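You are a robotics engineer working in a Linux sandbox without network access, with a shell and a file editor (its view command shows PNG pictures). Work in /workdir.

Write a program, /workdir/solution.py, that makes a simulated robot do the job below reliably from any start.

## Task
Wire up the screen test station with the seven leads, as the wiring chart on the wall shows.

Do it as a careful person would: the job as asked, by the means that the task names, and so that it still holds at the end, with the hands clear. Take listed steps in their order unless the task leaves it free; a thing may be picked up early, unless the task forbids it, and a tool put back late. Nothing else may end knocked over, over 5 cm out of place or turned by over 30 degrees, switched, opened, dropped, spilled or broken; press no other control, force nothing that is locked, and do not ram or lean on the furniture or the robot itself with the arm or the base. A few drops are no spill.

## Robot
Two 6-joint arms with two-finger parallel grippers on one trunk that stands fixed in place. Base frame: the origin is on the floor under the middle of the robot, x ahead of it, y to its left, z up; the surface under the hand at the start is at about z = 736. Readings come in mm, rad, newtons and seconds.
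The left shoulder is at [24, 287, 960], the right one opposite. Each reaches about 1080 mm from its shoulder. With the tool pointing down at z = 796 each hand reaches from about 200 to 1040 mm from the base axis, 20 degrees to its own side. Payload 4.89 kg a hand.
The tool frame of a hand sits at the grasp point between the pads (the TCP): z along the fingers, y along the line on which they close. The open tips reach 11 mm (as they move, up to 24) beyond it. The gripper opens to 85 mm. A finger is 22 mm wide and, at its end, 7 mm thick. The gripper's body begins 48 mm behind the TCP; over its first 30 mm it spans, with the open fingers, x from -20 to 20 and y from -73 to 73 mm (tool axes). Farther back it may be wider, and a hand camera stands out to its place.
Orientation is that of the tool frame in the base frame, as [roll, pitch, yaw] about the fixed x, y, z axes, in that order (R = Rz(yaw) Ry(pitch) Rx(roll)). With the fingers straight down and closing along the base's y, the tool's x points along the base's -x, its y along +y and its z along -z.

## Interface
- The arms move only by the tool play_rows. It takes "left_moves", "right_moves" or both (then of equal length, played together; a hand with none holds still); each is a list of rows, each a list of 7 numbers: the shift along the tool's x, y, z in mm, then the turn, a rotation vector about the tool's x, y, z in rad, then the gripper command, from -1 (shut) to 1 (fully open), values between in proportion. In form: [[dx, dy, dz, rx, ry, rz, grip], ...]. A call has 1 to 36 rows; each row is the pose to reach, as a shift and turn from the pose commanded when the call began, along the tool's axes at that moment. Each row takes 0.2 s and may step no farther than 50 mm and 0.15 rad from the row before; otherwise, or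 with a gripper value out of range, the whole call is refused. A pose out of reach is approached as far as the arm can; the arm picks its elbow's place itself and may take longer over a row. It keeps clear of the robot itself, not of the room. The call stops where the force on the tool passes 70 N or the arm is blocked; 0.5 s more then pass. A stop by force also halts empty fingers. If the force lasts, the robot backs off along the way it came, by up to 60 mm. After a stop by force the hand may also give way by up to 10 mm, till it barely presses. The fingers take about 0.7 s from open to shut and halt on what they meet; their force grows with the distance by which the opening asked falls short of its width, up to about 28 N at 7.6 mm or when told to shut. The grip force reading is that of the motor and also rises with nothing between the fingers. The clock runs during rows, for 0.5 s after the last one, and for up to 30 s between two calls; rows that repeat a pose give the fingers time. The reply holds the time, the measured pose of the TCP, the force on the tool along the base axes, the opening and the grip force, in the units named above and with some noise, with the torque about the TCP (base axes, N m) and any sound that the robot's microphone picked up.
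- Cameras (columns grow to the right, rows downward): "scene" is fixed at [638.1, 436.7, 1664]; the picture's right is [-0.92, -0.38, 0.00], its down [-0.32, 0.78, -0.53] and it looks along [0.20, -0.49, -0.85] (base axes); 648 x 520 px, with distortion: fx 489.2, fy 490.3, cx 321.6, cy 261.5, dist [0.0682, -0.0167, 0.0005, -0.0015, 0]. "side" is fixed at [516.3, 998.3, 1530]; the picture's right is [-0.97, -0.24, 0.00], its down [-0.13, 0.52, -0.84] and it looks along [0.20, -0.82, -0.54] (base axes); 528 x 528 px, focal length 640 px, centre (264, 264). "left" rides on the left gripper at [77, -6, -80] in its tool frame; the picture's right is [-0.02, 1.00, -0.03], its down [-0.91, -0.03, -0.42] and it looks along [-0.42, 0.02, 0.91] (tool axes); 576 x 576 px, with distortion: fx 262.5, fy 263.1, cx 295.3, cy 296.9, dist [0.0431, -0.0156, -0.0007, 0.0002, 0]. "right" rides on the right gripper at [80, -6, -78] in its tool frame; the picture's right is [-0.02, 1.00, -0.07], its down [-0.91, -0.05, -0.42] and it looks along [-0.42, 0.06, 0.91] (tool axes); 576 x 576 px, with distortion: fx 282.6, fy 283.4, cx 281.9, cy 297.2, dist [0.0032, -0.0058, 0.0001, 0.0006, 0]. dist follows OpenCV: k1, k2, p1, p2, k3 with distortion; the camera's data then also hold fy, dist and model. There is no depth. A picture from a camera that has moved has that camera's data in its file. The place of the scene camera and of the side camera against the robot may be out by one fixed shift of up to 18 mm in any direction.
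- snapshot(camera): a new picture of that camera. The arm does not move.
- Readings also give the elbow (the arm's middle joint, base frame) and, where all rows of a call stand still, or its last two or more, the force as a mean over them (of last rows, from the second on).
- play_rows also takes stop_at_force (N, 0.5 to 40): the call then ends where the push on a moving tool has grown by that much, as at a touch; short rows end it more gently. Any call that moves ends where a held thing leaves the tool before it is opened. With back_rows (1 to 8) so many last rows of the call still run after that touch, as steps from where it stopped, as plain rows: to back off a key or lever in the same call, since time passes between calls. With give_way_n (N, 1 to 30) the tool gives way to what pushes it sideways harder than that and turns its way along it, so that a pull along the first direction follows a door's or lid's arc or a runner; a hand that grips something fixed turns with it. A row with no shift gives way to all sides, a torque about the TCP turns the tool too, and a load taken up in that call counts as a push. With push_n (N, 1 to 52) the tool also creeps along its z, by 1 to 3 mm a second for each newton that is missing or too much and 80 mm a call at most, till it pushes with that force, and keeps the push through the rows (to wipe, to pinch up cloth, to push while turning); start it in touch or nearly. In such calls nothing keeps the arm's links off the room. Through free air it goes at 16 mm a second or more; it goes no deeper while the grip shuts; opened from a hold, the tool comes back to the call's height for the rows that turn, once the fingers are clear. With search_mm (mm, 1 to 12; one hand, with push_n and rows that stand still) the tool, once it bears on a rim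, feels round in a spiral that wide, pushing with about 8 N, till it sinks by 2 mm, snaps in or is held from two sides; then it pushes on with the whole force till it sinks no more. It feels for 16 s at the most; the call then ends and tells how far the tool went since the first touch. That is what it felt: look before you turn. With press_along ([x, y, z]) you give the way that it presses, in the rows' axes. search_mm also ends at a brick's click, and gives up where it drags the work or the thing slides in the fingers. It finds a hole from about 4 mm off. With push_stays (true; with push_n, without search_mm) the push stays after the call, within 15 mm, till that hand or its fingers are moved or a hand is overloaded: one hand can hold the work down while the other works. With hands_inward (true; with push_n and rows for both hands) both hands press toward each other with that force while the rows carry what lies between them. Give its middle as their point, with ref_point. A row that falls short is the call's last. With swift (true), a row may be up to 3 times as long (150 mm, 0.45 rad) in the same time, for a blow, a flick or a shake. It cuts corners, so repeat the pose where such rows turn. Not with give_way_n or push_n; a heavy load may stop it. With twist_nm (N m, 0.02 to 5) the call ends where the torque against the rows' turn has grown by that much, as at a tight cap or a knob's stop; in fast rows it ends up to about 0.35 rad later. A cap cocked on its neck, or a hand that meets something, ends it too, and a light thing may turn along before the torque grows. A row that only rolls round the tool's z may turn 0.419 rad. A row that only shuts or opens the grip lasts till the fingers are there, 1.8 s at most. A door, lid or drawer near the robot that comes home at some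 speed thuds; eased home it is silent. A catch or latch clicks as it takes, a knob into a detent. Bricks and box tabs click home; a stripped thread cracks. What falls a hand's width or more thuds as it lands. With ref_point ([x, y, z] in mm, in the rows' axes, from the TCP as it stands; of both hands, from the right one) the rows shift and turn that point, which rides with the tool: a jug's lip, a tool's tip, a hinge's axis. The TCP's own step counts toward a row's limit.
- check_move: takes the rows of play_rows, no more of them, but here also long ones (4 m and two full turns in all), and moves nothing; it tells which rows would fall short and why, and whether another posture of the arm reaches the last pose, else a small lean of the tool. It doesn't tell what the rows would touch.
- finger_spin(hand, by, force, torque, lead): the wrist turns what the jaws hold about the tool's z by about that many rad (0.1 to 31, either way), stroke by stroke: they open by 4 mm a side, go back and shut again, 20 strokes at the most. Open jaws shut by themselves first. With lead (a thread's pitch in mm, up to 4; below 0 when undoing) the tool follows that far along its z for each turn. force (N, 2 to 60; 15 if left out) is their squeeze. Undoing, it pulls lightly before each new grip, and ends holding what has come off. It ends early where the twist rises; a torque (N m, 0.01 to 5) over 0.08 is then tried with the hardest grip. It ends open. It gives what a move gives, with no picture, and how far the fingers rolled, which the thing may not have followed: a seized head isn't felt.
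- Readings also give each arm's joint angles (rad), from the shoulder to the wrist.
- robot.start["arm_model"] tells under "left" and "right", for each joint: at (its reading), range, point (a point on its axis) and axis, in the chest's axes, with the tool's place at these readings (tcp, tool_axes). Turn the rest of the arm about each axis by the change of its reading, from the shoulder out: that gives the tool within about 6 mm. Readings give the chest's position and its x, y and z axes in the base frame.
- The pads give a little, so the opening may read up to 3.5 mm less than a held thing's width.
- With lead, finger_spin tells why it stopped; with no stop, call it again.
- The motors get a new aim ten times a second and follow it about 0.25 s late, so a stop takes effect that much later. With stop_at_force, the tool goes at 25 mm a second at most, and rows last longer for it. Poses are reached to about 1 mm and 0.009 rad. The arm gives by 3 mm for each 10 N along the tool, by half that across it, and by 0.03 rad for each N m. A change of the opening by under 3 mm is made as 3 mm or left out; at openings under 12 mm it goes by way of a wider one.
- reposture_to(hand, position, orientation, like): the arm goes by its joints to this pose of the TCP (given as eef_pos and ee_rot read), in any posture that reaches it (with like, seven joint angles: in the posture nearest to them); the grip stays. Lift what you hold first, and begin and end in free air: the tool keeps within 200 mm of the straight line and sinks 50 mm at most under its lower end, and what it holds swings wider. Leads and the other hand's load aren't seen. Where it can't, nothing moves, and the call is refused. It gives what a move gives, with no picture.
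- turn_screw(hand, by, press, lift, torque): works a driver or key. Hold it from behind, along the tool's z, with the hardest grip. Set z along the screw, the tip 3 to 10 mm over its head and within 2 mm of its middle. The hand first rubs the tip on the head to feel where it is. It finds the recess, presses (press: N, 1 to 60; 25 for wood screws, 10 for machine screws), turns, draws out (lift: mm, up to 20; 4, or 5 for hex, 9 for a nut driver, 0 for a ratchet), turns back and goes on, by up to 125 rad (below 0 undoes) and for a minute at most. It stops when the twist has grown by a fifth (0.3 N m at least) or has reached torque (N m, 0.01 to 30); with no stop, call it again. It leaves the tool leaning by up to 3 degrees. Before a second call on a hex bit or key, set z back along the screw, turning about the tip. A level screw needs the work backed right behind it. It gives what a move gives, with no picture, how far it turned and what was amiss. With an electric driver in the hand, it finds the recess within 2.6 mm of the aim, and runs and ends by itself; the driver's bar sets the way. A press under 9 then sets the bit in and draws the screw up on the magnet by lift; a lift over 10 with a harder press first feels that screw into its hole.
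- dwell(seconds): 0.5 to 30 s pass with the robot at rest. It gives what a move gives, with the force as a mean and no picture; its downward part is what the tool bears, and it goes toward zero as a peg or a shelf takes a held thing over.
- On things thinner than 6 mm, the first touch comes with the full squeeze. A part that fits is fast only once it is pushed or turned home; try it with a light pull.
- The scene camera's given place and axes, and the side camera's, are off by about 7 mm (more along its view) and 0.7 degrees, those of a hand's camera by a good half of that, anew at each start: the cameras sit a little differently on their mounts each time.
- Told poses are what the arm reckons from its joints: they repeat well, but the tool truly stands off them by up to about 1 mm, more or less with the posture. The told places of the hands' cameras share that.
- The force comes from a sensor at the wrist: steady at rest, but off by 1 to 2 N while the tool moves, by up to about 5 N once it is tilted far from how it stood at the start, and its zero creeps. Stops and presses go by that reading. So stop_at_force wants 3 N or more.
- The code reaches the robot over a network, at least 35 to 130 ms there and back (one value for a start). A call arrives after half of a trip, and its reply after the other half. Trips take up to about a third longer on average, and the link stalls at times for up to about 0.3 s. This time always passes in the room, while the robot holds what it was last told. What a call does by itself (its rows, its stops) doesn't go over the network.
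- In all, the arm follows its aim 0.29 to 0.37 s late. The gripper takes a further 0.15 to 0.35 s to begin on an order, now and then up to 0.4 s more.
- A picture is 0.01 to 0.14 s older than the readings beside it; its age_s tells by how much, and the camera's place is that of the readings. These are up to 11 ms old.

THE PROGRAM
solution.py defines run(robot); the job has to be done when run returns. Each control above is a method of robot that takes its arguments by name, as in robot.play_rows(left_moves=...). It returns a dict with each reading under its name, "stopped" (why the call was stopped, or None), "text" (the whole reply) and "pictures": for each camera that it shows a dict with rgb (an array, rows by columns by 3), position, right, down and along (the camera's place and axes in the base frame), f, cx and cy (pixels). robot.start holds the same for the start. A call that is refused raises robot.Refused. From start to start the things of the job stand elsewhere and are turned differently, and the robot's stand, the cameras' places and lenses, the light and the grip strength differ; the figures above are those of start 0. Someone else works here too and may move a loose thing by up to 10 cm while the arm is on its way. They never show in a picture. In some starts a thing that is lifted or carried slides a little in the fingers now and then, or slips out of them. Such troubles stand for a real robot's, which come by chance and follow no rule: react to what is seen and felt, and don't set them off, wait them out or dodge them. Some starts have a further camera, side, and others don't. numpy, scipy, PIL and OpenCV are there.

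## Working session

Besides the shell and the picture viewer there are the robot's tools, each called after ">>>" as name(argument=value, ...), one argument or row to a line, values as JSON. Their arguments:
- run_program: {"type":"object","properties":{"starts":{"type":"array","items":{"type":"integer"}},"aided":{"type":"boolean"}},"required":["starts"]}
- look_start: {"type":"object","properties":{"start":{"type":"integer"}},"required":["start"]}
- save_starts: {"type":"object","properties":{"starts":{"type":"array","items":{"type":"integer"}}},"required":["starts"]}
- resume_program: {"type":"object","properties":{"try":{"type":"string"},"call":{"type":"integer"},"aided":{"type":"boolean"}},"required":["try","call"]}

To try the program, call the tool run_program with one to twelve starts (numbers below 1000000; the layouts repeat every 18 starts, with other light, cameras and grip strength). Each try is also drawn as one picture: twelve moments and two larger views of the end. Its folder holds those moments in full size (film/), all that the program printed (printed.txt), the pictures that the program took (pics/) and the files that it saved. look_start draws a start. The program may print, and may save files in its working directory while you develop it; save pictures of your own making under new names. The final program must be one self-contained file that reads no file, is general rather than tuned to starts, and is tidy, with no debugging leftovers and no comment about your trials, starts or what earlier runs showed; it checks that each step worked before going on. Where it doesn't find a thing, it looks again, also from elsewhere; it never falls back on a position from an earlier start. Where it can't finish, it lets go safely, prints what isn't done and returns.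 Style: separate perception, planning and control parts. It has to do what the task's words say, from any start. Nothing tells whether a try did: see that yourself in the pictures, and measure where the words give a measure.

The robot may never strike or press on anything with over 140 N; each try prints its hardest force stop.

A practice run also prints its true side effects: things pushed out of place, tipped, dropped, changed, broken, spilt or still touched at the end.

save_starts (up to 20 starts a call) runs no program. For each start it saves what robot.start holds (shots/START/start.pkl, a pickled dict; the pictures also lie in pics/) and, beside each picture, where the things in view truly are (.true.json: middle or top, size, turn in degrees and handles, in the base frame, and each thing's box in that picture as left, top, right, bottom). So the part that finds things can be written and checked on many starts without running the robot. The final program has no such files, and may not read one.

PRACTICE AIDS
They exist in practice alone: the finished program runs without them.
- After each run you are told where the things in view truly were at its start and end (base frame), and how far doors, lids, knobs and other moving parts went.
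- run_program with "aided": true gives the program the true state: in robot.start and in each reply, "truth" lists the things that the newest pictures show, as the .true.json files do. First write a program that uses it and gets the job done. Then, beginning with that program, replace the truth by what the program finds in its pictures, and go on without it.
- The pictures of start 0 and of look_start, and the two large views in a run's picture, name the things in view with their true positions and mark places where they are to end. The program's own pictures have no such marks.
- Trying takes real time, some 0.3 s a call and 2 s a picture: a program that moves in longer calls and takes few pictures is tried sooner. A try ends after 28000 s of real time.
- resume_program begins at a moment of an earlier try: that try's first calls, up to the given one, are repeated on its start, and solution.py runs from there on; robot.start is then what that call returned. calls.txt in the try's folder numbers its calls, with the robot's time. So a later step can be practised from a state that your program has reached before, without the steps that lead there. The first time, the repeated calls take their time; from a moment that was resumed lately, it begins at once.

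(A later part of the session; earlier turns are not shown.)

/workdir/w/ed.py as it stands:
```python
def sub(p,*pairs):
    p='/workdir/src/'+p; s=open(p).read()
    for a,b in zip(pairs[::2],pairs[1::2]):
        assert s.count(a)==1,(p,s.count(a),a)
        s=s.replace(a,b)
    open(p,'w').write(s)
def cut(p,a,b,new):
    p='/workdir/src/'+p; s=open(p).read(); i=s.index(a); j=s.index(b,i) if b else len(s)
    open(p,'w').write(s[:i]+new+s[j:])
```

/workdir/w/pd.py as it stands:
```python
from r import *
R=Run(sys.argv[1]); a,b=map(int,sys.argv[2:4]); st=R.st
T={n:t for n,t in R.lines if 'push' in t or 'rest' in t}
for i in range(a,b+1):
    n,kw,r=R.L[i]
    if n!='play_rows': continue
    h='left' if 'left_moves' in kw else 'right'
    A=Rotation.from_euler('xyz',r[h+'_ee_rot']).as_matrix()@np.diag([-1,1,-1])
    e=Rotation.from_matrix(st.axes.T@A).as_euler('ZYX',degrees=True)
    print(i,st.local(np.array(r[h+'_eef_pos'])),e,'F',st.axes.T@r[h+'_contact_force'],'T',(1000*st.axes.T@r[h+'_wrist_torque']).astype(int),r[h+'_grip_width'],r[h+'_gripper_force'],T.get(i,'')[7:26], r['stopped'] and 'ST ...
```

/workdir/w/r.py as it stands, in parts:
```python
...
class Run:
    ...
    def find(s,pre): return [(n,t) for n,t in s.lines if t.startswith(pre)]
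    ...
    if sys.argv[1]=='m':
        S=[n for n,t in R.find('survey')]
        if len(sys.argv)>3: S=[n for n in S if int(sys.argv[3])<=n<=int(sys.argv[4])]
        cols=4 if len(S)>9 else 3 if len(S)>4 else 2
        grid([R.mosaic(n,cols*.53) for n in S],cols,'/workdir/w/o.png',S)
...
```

View /workdir/w/o.png

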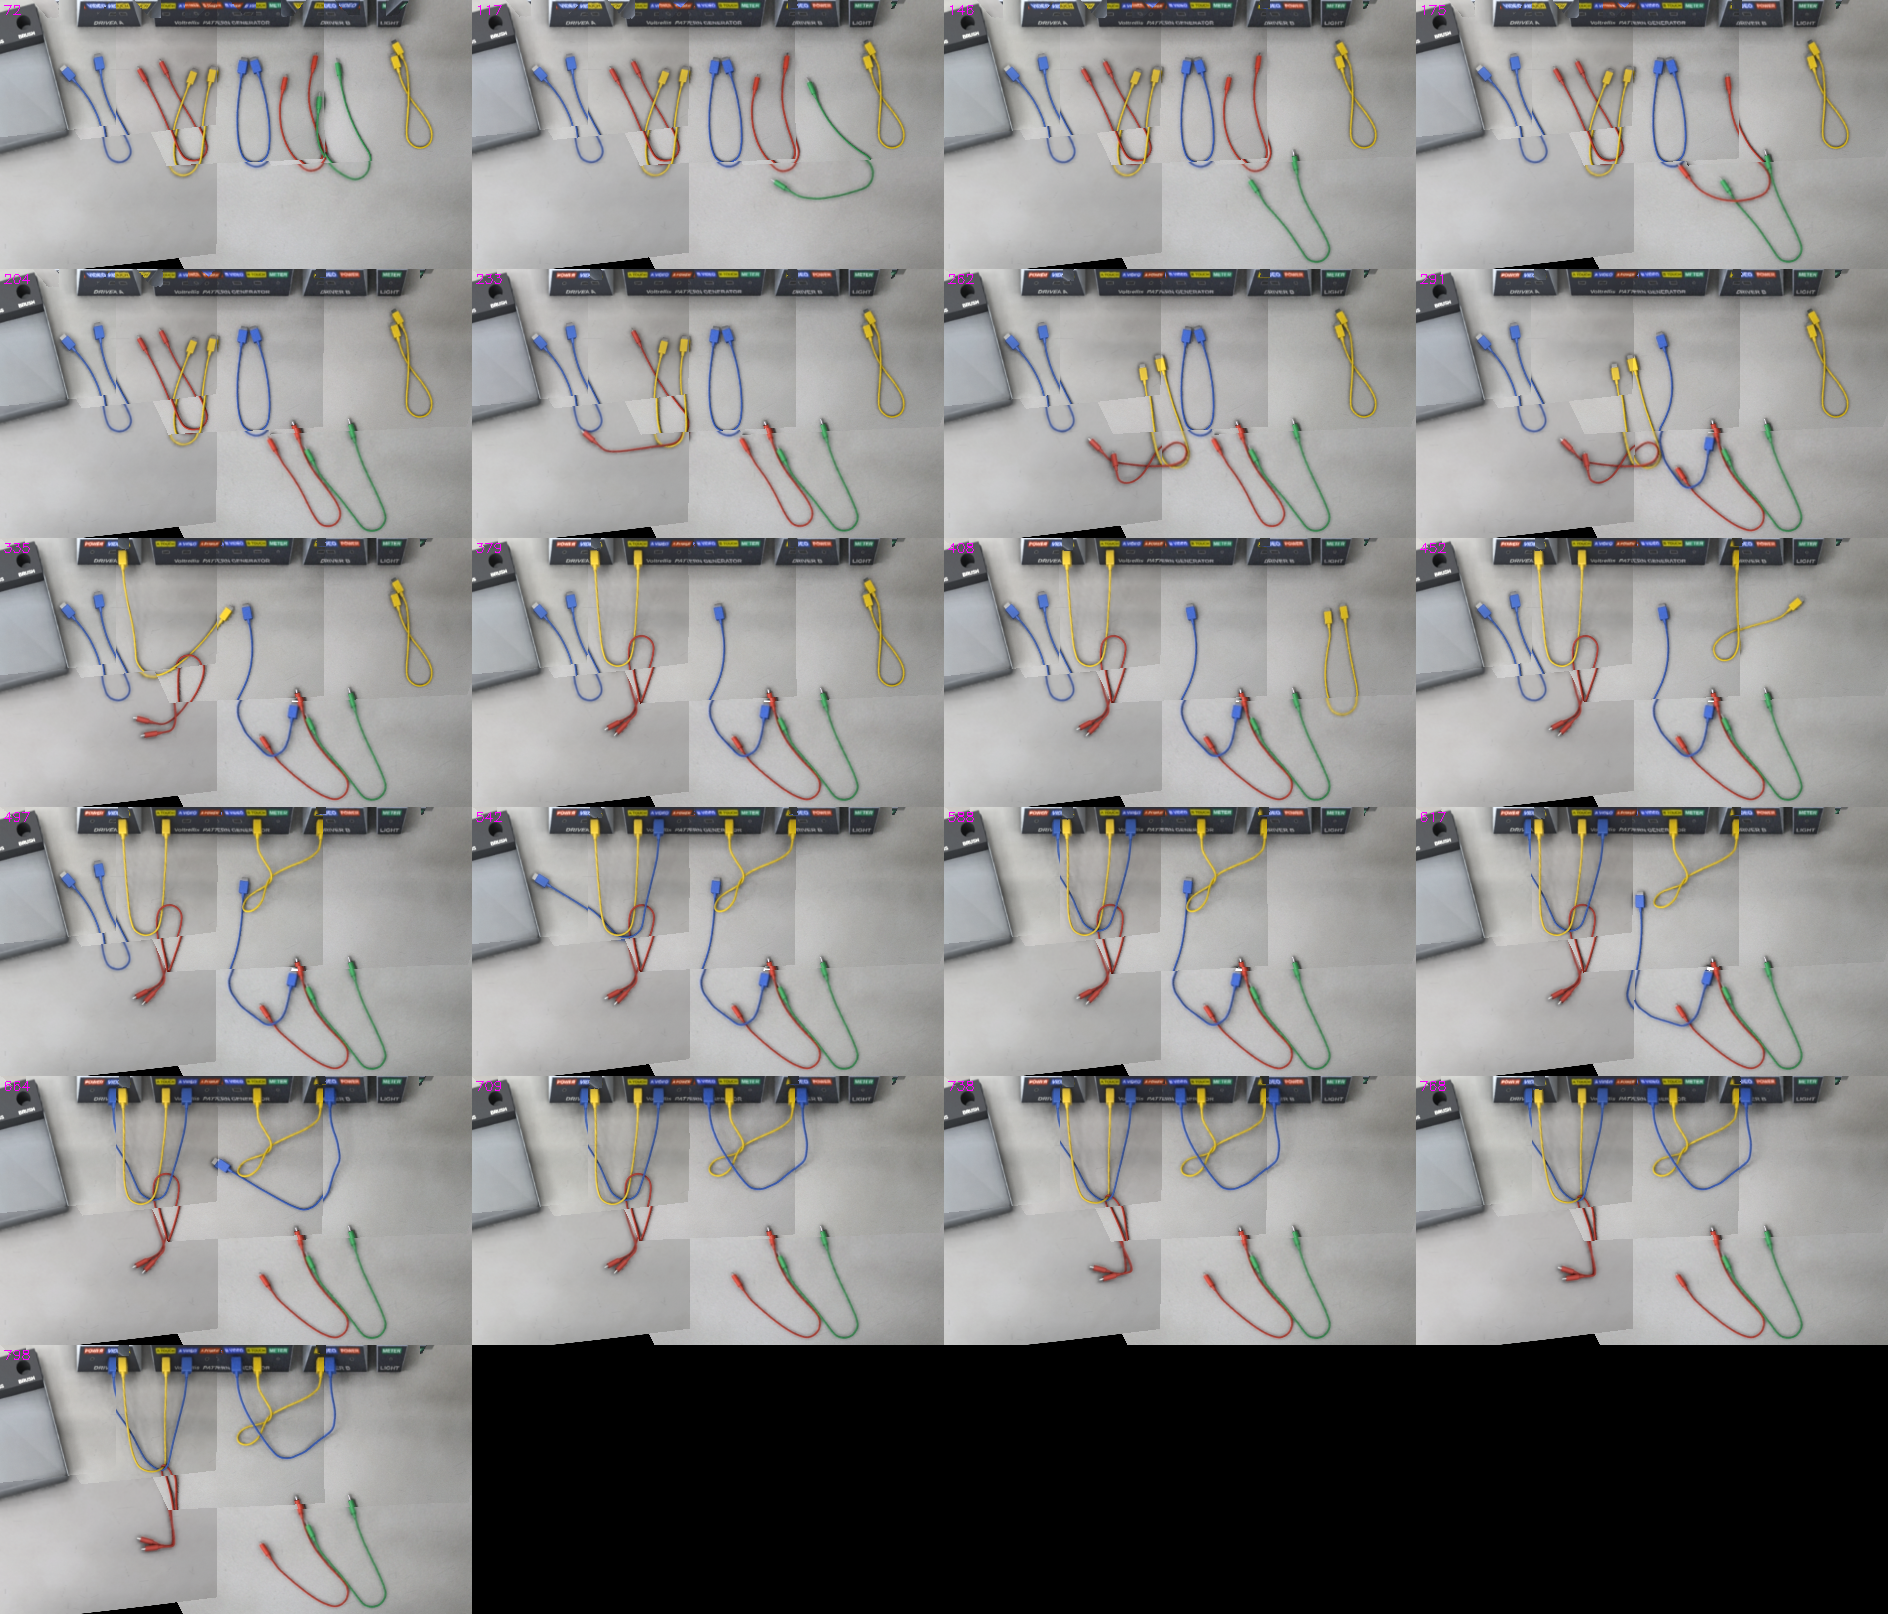

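```bash
cd /workdir/w; grep STEP ../runs/009_start2/debug.txt | sed 's/STEP//; s/ *7. \]/]/' | cut -c1-90 | head -28; python3 r.py m 9/2 0 1010
```

```text
[87 127s]  ('red', 'B') [-182.9 -167.1] -> None right
[116 176s]  ('red', 'B') [-160.1 -121.3] -> None right
[145 233s]  ('blue', 'B') [-161.6  -74.1] -> None right
[198 331s]  ('green', 'meter') [ -49.8 -115.4] -> None right
[239 409s]  ('green', 'meter') [ -95.8 -182.7] -> None right
[292 506s]  ('red', 'A') [-20.6 203.8] -> None left
[321 564s]  ('red', 'A') [-14.8 151.] -> None left
[362 647s]  ('yellow', 'A') [-184.3    1.3] -> driver A left
[415 739s]  ('yellow', 'A') [-192.7   30.] -> driver A left
[480 852s]  ('yellow', 'A') [-212.     4.1] -> pattern generator left
[550 961s]  ('yellow', 'B') [-106.7 -265.2] -> pattern generator right
[609 1053s]  ('yellow', 'B') [-105.3 -344.6] -> driver B right
[677 1158s]  ('blue', 'A') [-147.3  296.7] -> pattern generator left
[748 1269s]  ('blue', 'A') [-150.6  344.7] -> driver A left
[806 1360s]  ('blue', 'B') [-198.   -30.2] -> pattern generator left
[849 1426s]  ('blue', 'B') [-396.7 -107.2] -> driver B right
[878 1482s]  ('blue', 'B') [-397.2 -133.6] -> driver B right
[907 1537s]  ('blue', 'B') [-325.1 -218.8] -> driver B right
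[937 1592s]  ('blue', 'B') [-299.5 -179.9] -> driver B right
[966 1644s]  ('red', 'A') [-349.5  177.8] -> pattern generator left
[1007 1719s]  ('red', 'A') [-369.3   78.8] -> driver A left
[1032 1756s]  ('red', 'A') [-372.2   74.5] -> driver A left
[1061 1809s]  ('red', 'A') [-339.5   87.5] -> pattern generator left
[1102 1883s]  ('red', 'A') [-384.4   63.8] -> driver A left
[1147 1962s]  ('red', 'A') [-313.6  187.3] -> pattern generator left
[1176 2016s]  ('red', 'A') [-315.6  149.8] -> pattern generator left
[1220 2089s]  ('green', 'meter') [-297.7 -237.9] -> light meter right
[1249 2142s]  ('green', 'meter') [-294.9 -233.3] -> pattern generator right
```

View /workdir/w/o.png

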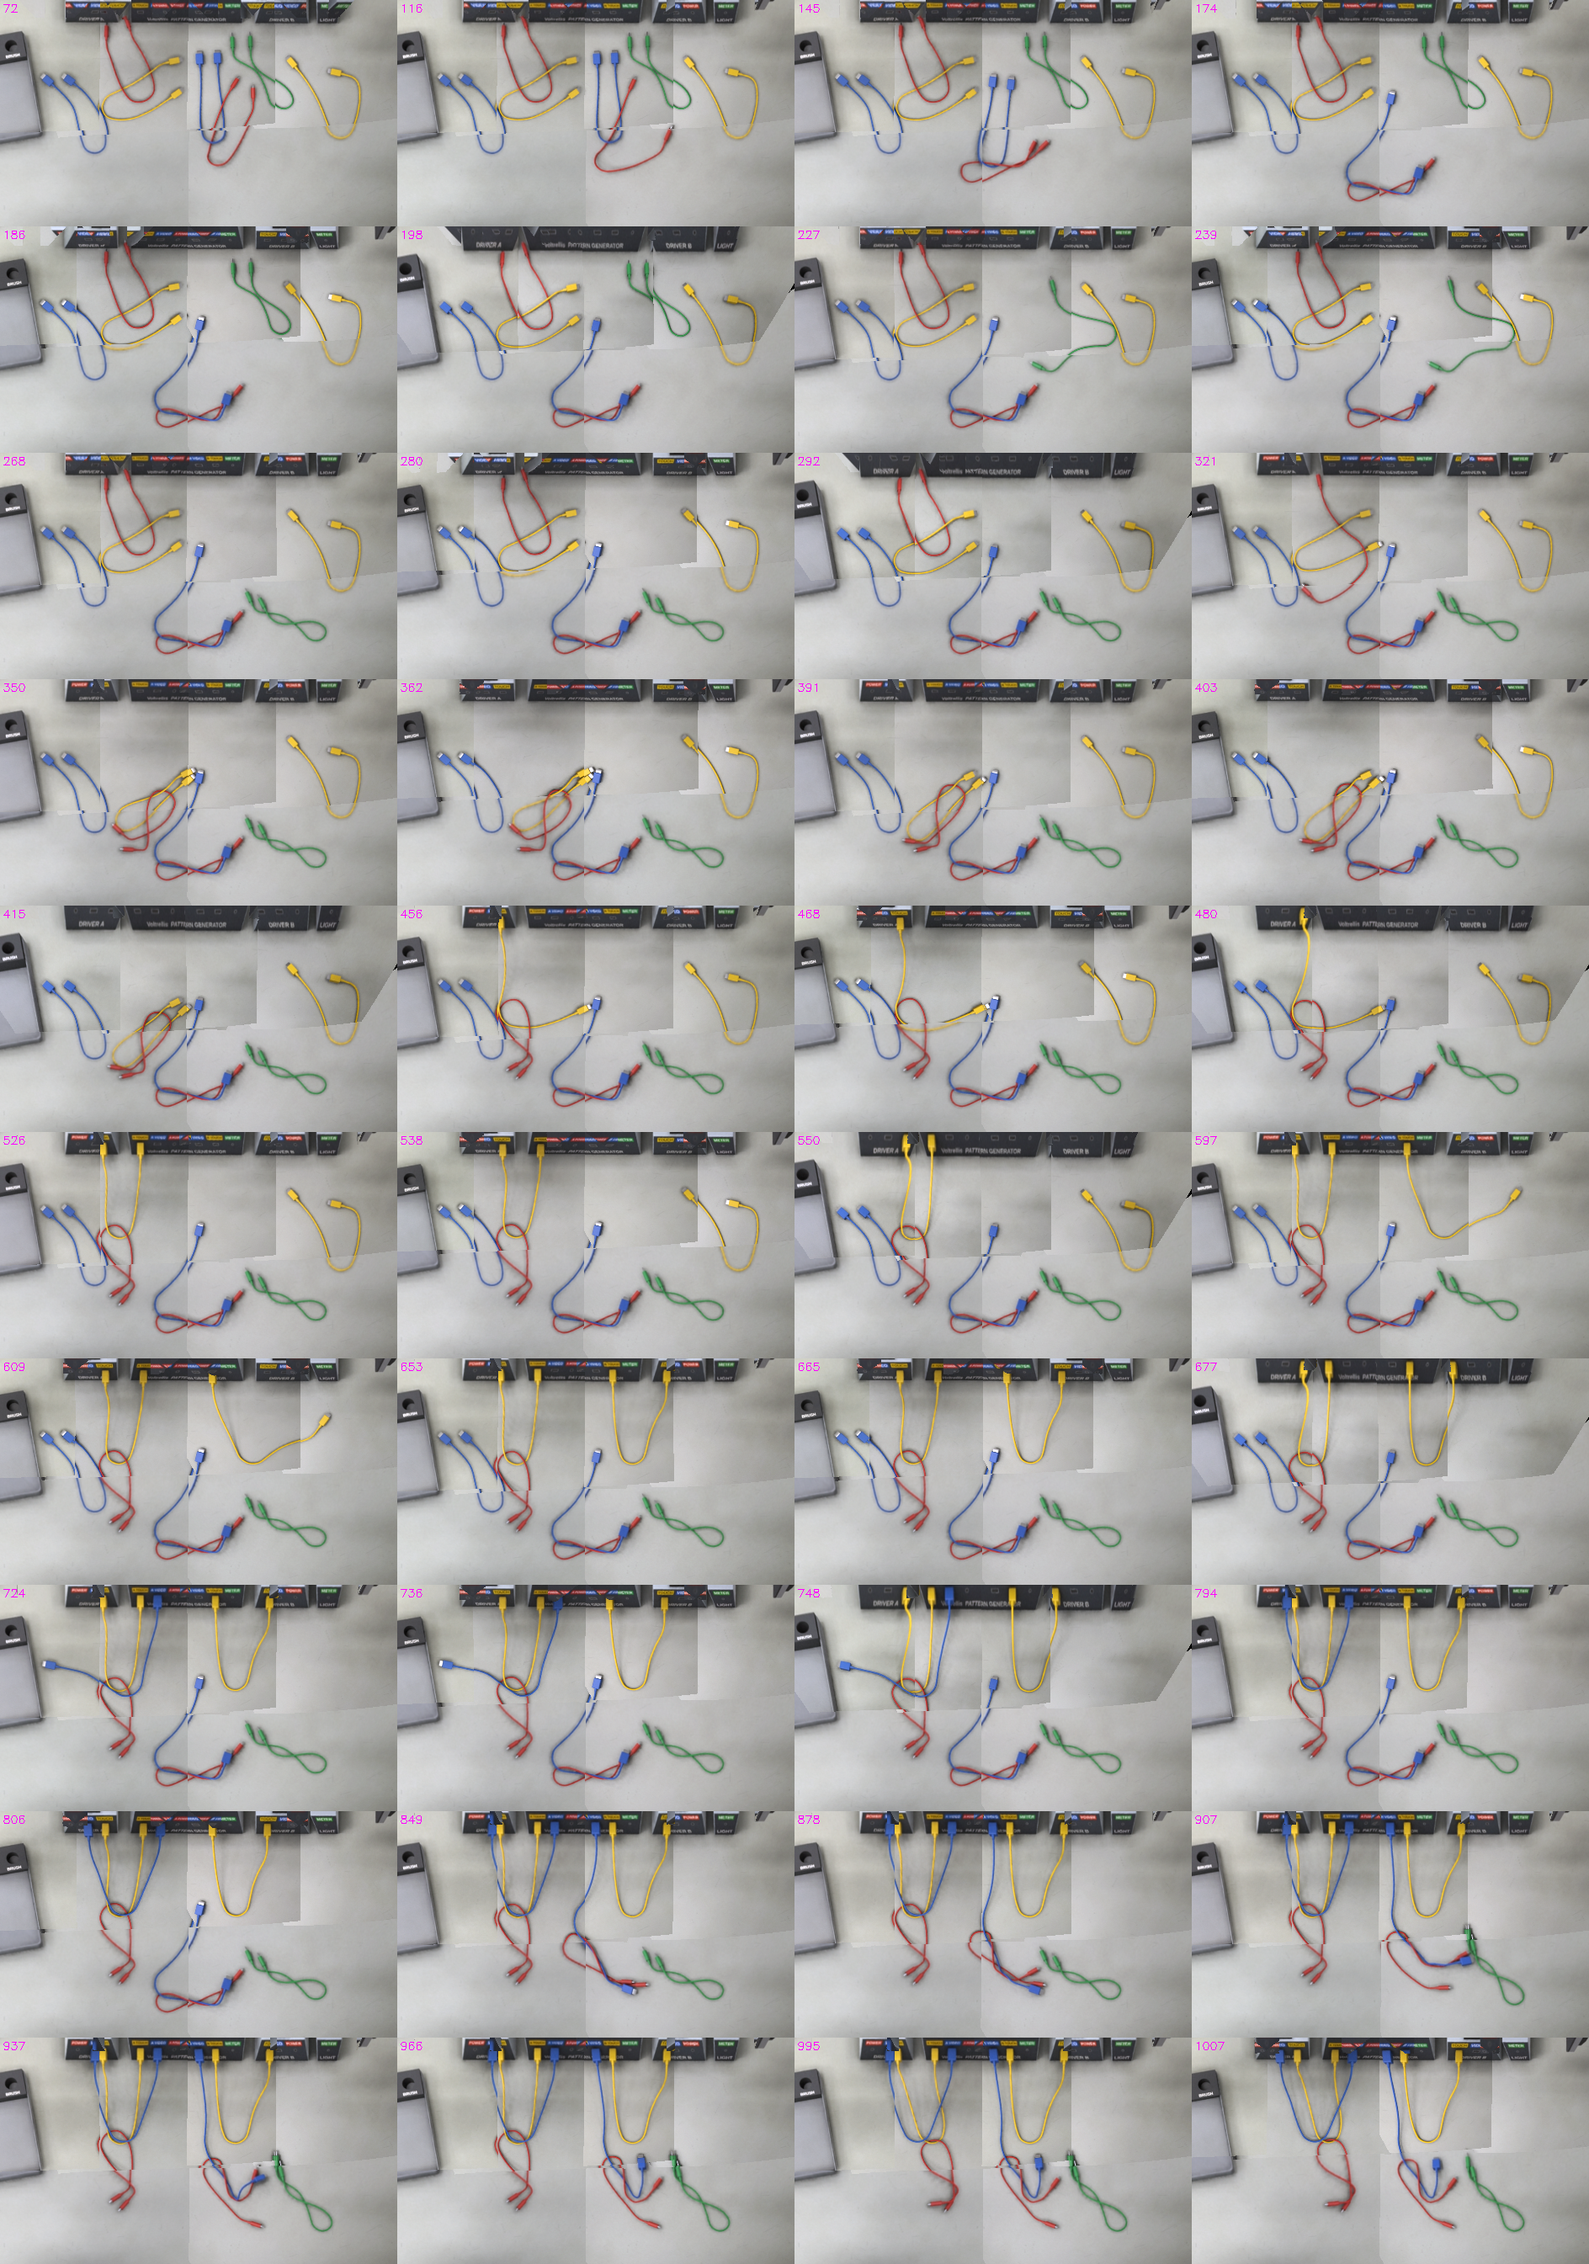

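```bash
cd /workdir/w; python3 - <<'E'
from ed import *
import re
s=open('r.py').read()
s=s.replace("""S=[n for n,t in R.find('survey')]
""","""S=[n for n,t in R.lines if t.startswith(('STEP','! STEP'))]+[R.find('survey')[-1][0]]
""").replace("cols=4 if len(S)>9","cols=5 if len(S)>20 else 4 if len(S)>9")
open('r.py','w').write(s)
E
python3 r.py m 9/3; cp o.png o3.png; python3 r.py m 9/4; cp o.png o4.png;
```

```text
(no output)
```

View /workdir/w/o3.png

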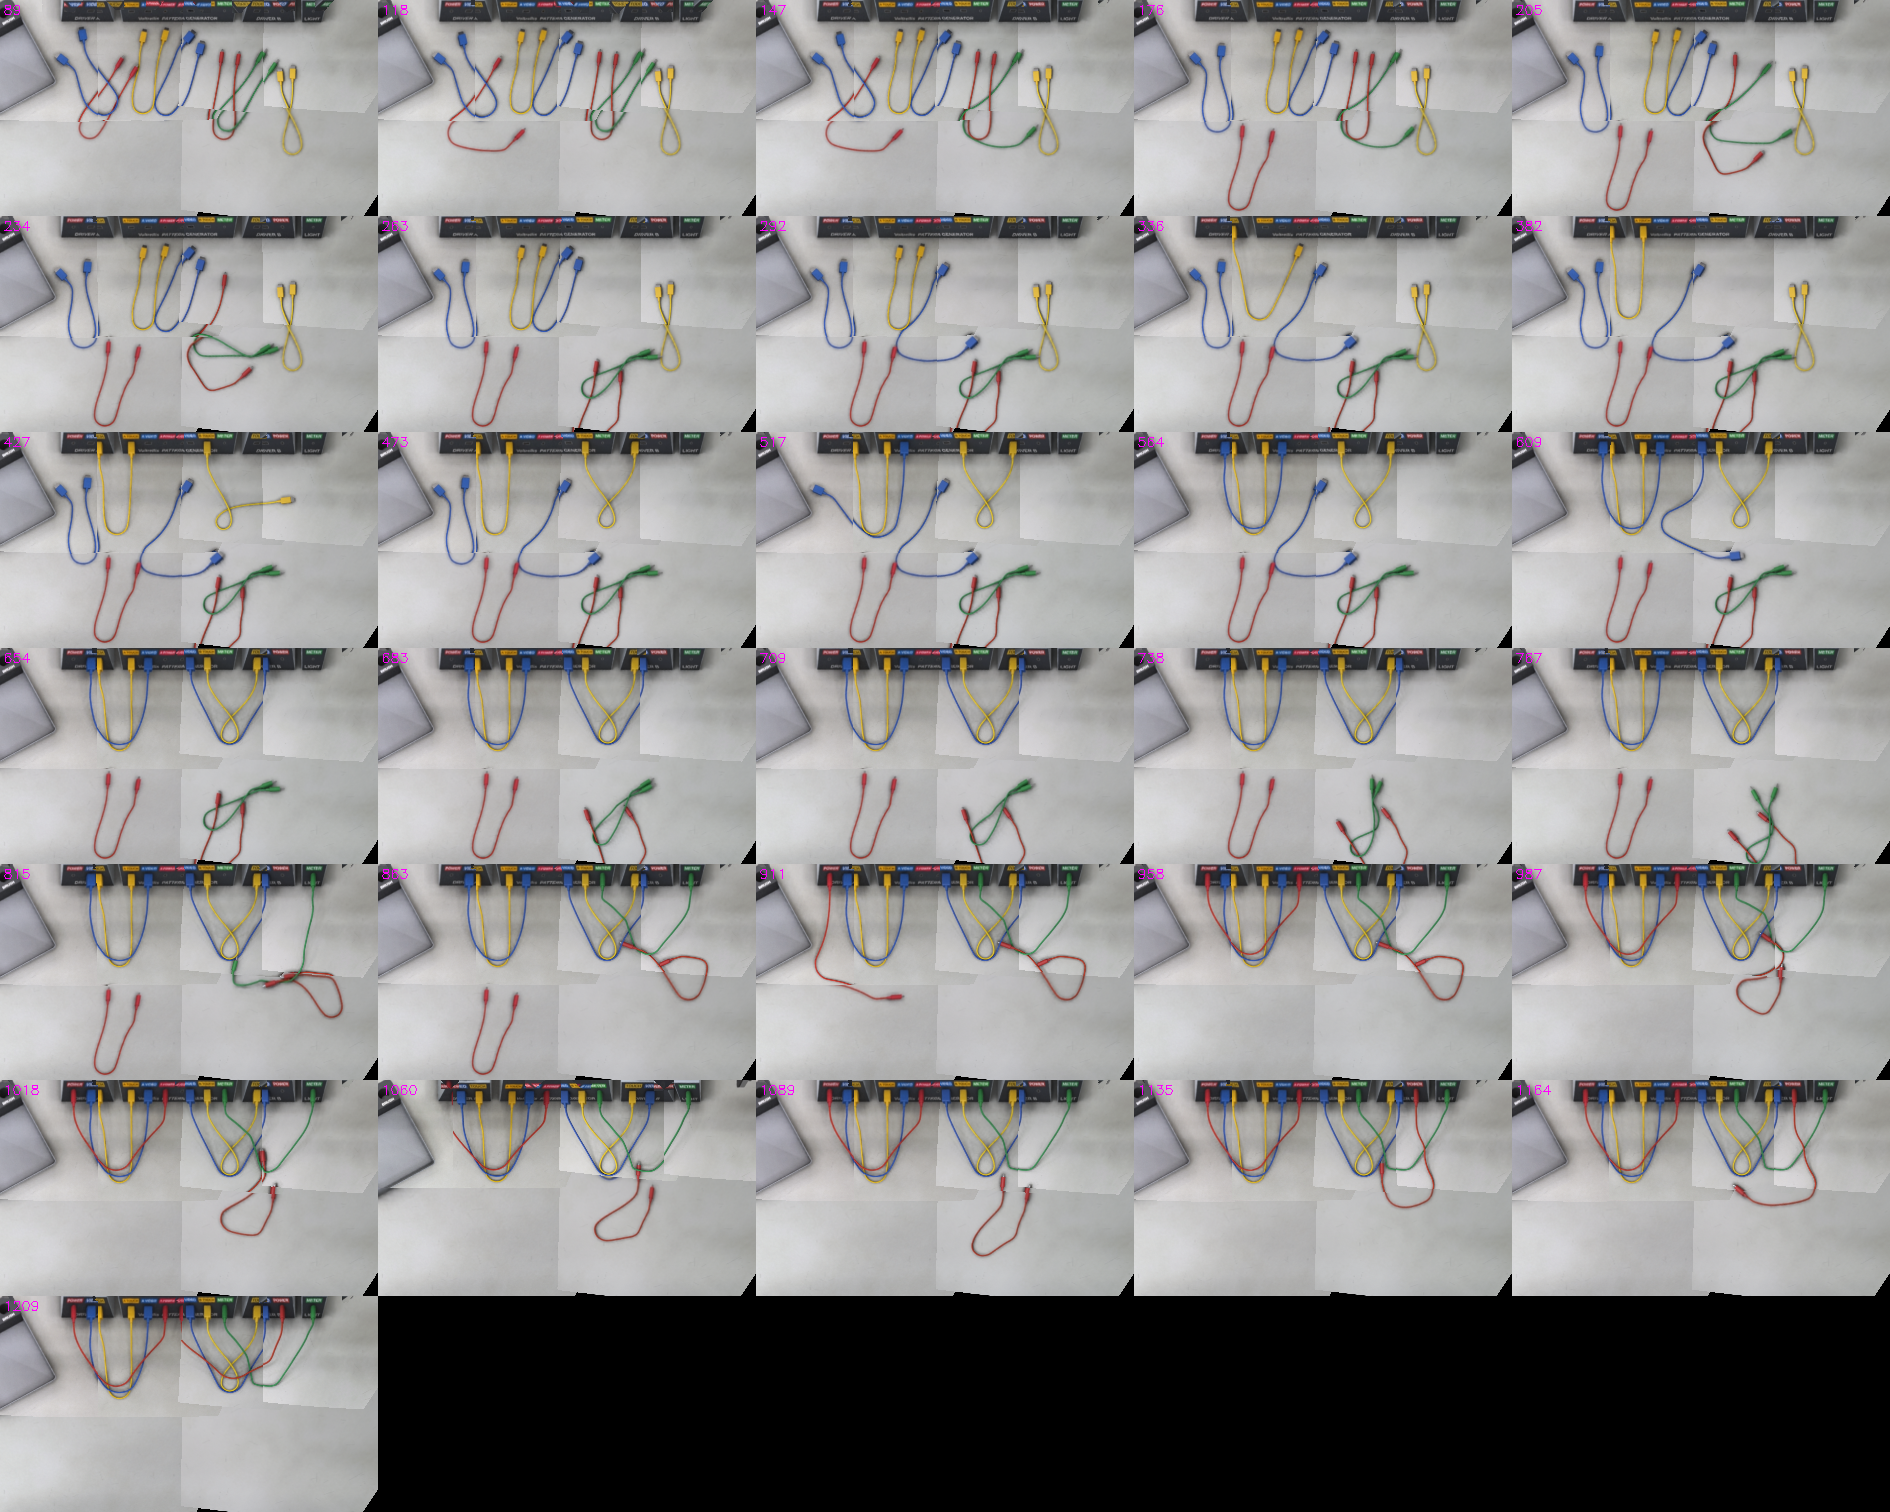

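View /workdir/w/o4.png

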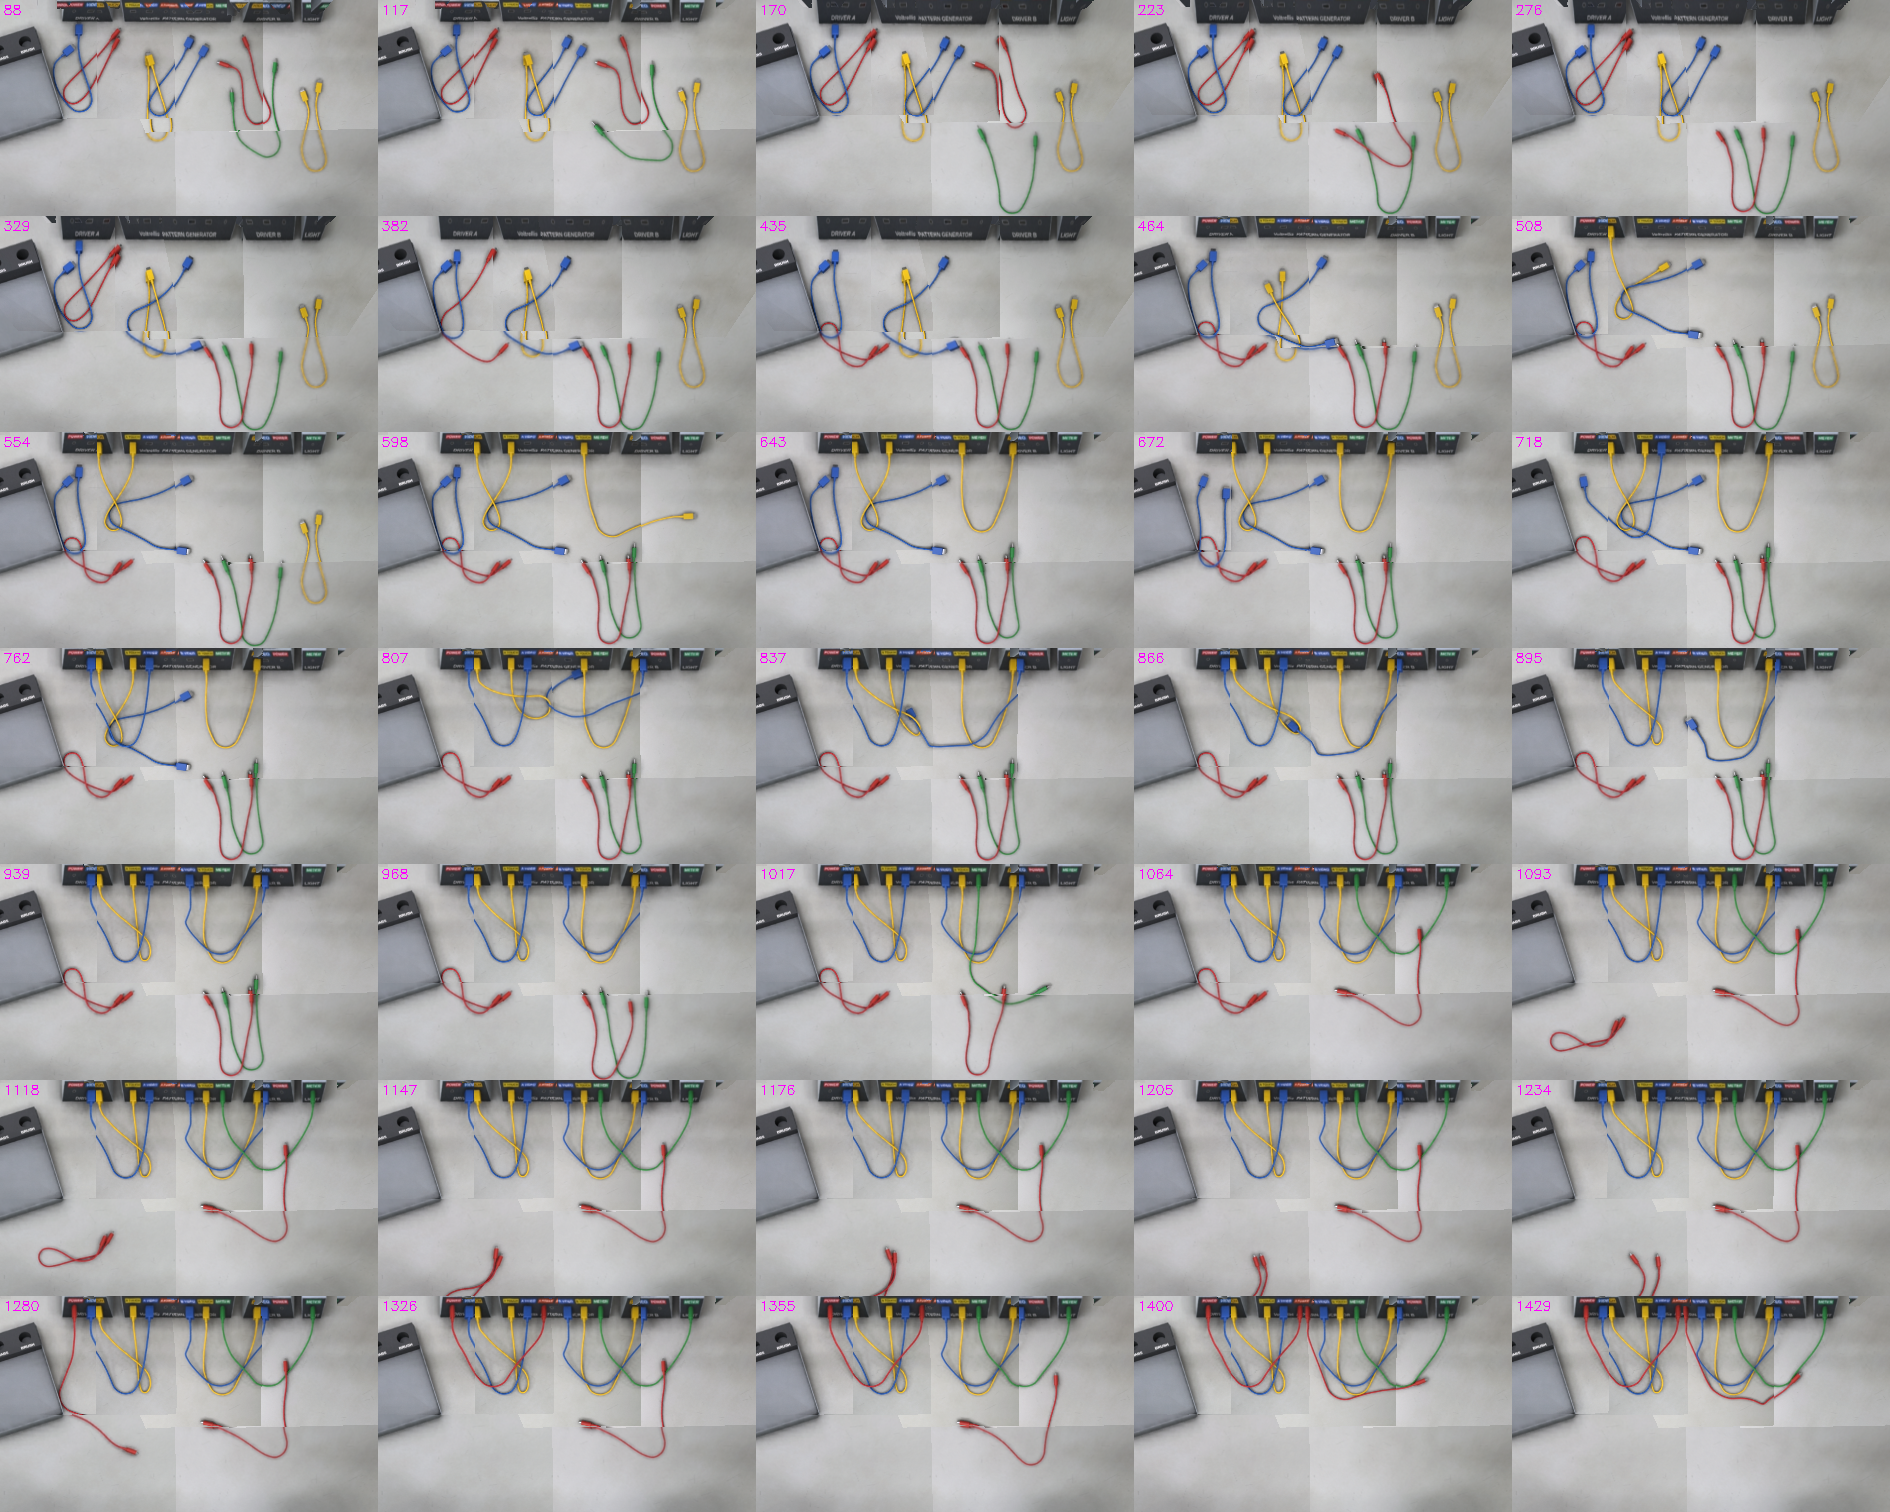

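```bash
cd /workdir/w; python3 r.py m 8/0; cp o.png o3.png; python3 r.py m 8/1; cp o.png o4.png; python3 -c "
import cv2,numpy as np
a,b=cv2.imread('o3.png'),cv2.imread('o4.png'); print(a.shape,b.shape)
w=min(a.shape[1],b.shape[1]); cv2.imwrite('o.png',np.vstack([a[:,:w],b[:,:w]]))"; awk -F'[][ ]' '$2>=1024 && $2<=1040' ../runs/009_start3/debug.txt | cut -c1-200; python3 pd.py 9/3 1028 1040
```

```text
(1080, 1890, 3) (1080, 1890, 3)
[1024 1608s] guess [-149.4 -224.5    5.5] [ 7.5 -0.   0. ] 0.95 0.97
[1024 1608s] grasps [(0, 34.5), (0, 30.7), (1, 32.7), (1, 31.9), (2, 31.2), (2, 34.0), (3, 23.8), (3, 17.1), (4, 15.3), (4, 8.6), (5, 17.0), (5, 28.0), (6, 27.5), (6, 38.4), (7, 38.7), (7, 47.4), (8, 
[1024 1608s] plug [-150.1 -223.9    5.8] [11.3  0.4 -0. ] 0.94 hold 4 False 8.6
[1026 1610s] settle red dz 0.07 [11.3  1.2 -0. ] 1.018 0.93
[1027 1613s] down [-0.1 -0.1 -1.3] [ 0.3 -0.9  1.5] opening 15.6/16.0
[1028 1614s] held [13.2  1.3 18.8] width 11.7/11.8 False
[1028 1614s] ! rough ('red', 'B') 4 8.6 11.7
[1029 1619s] park [-236.  -141.7    0. ] 32.0 -7 0.0
[1030 1621s]    >> stopped in row 2 (right hand): the force on the tool changed by as much as was asked; the commanded pose now lies on the row's line, as far along as the tool got [ 2.5 -1.9 -0.1] ['
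[1030 1621s] ! carry stopped stopped in row 2 (right hand): the force on the tool changed by as muc [ 2.5 -1.9 -0.1] 11.7
[1037 1638s]    >> stopped in row 4 (right hand): the force on the tool passed its limit at 86 N (the readings are from after the stop); the commanded pose is now the measured one [ 0.9 -3.2 -1.5] ['h
1028 [-138.3 -223.6   25.6] [ 7.  -4.3 -0.4] F [-0.1 -1.7  0.2] T [200   4  40] 11.7 38.9   
1029 [-176.4 -227.3   82.2] [ 7.  -4.3 -0.4] F [-0.  -0.5 -0.1] T [ 45 -63   0] 11.7 39.2   
1030 [-184.7 -213.4   81.6] [ 5.7 -5.2 -0.1] F [ 2.3 -2.1 -0.1] T [ 141 -121   30] 11.7 38.5  STOP 
1031 [-180.5 -217.6   81.5] [ 5.7 -4.8 -0.2] F [-0.2 -0.9 -0.4] T [ 82 -96  10] 11.7 38.6   
1032 [-179.8 -217.7   27.2] [ 5.7 -4.8 -0.2] F [ 0.7 -0.9  0.2] T [124 -69  10] 11.7 39.0   
1033 [-179.9 -217.1   26.7] [ 5.7 -4.9 -0.2] F [ 2.3 -0.9  0.2] T [ 55 -64  20] 34.5 0.2   
1034 [-182.8 -217.7   59.4] [ 5.7 -4.9 -0.2] F [ 3.8 -1.6 -0.3] T [49 -3 40] 34.5 0.1   
1035 [-181.6 -218.5   59.8] [ 5.8 -5.1 -0.2] F [ 7.7 -1.5  0.1] T [ 75 -56  40] 68.1 0.0   
1036 [-175.9 -221.   124.6] [ 5.9 -6.5 -0.1] F [ 50.9  -4.4 -27.8] T [ 339 -668  190] 62.4 0.0   
1037 [-148.7 -182.1  160.5] [ 4.2 -4.7 -0.4] F [ 0.7 -3.3 -1.5] T [335  54  50] 67.2 0.1  STOP 
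1039 [-116.7 -332.5  215.7] [ 0.2 -5.4  0.2] F [-0.2 -0.6  0.3] T [ 65 -55  10] 66.3 0.1   
```

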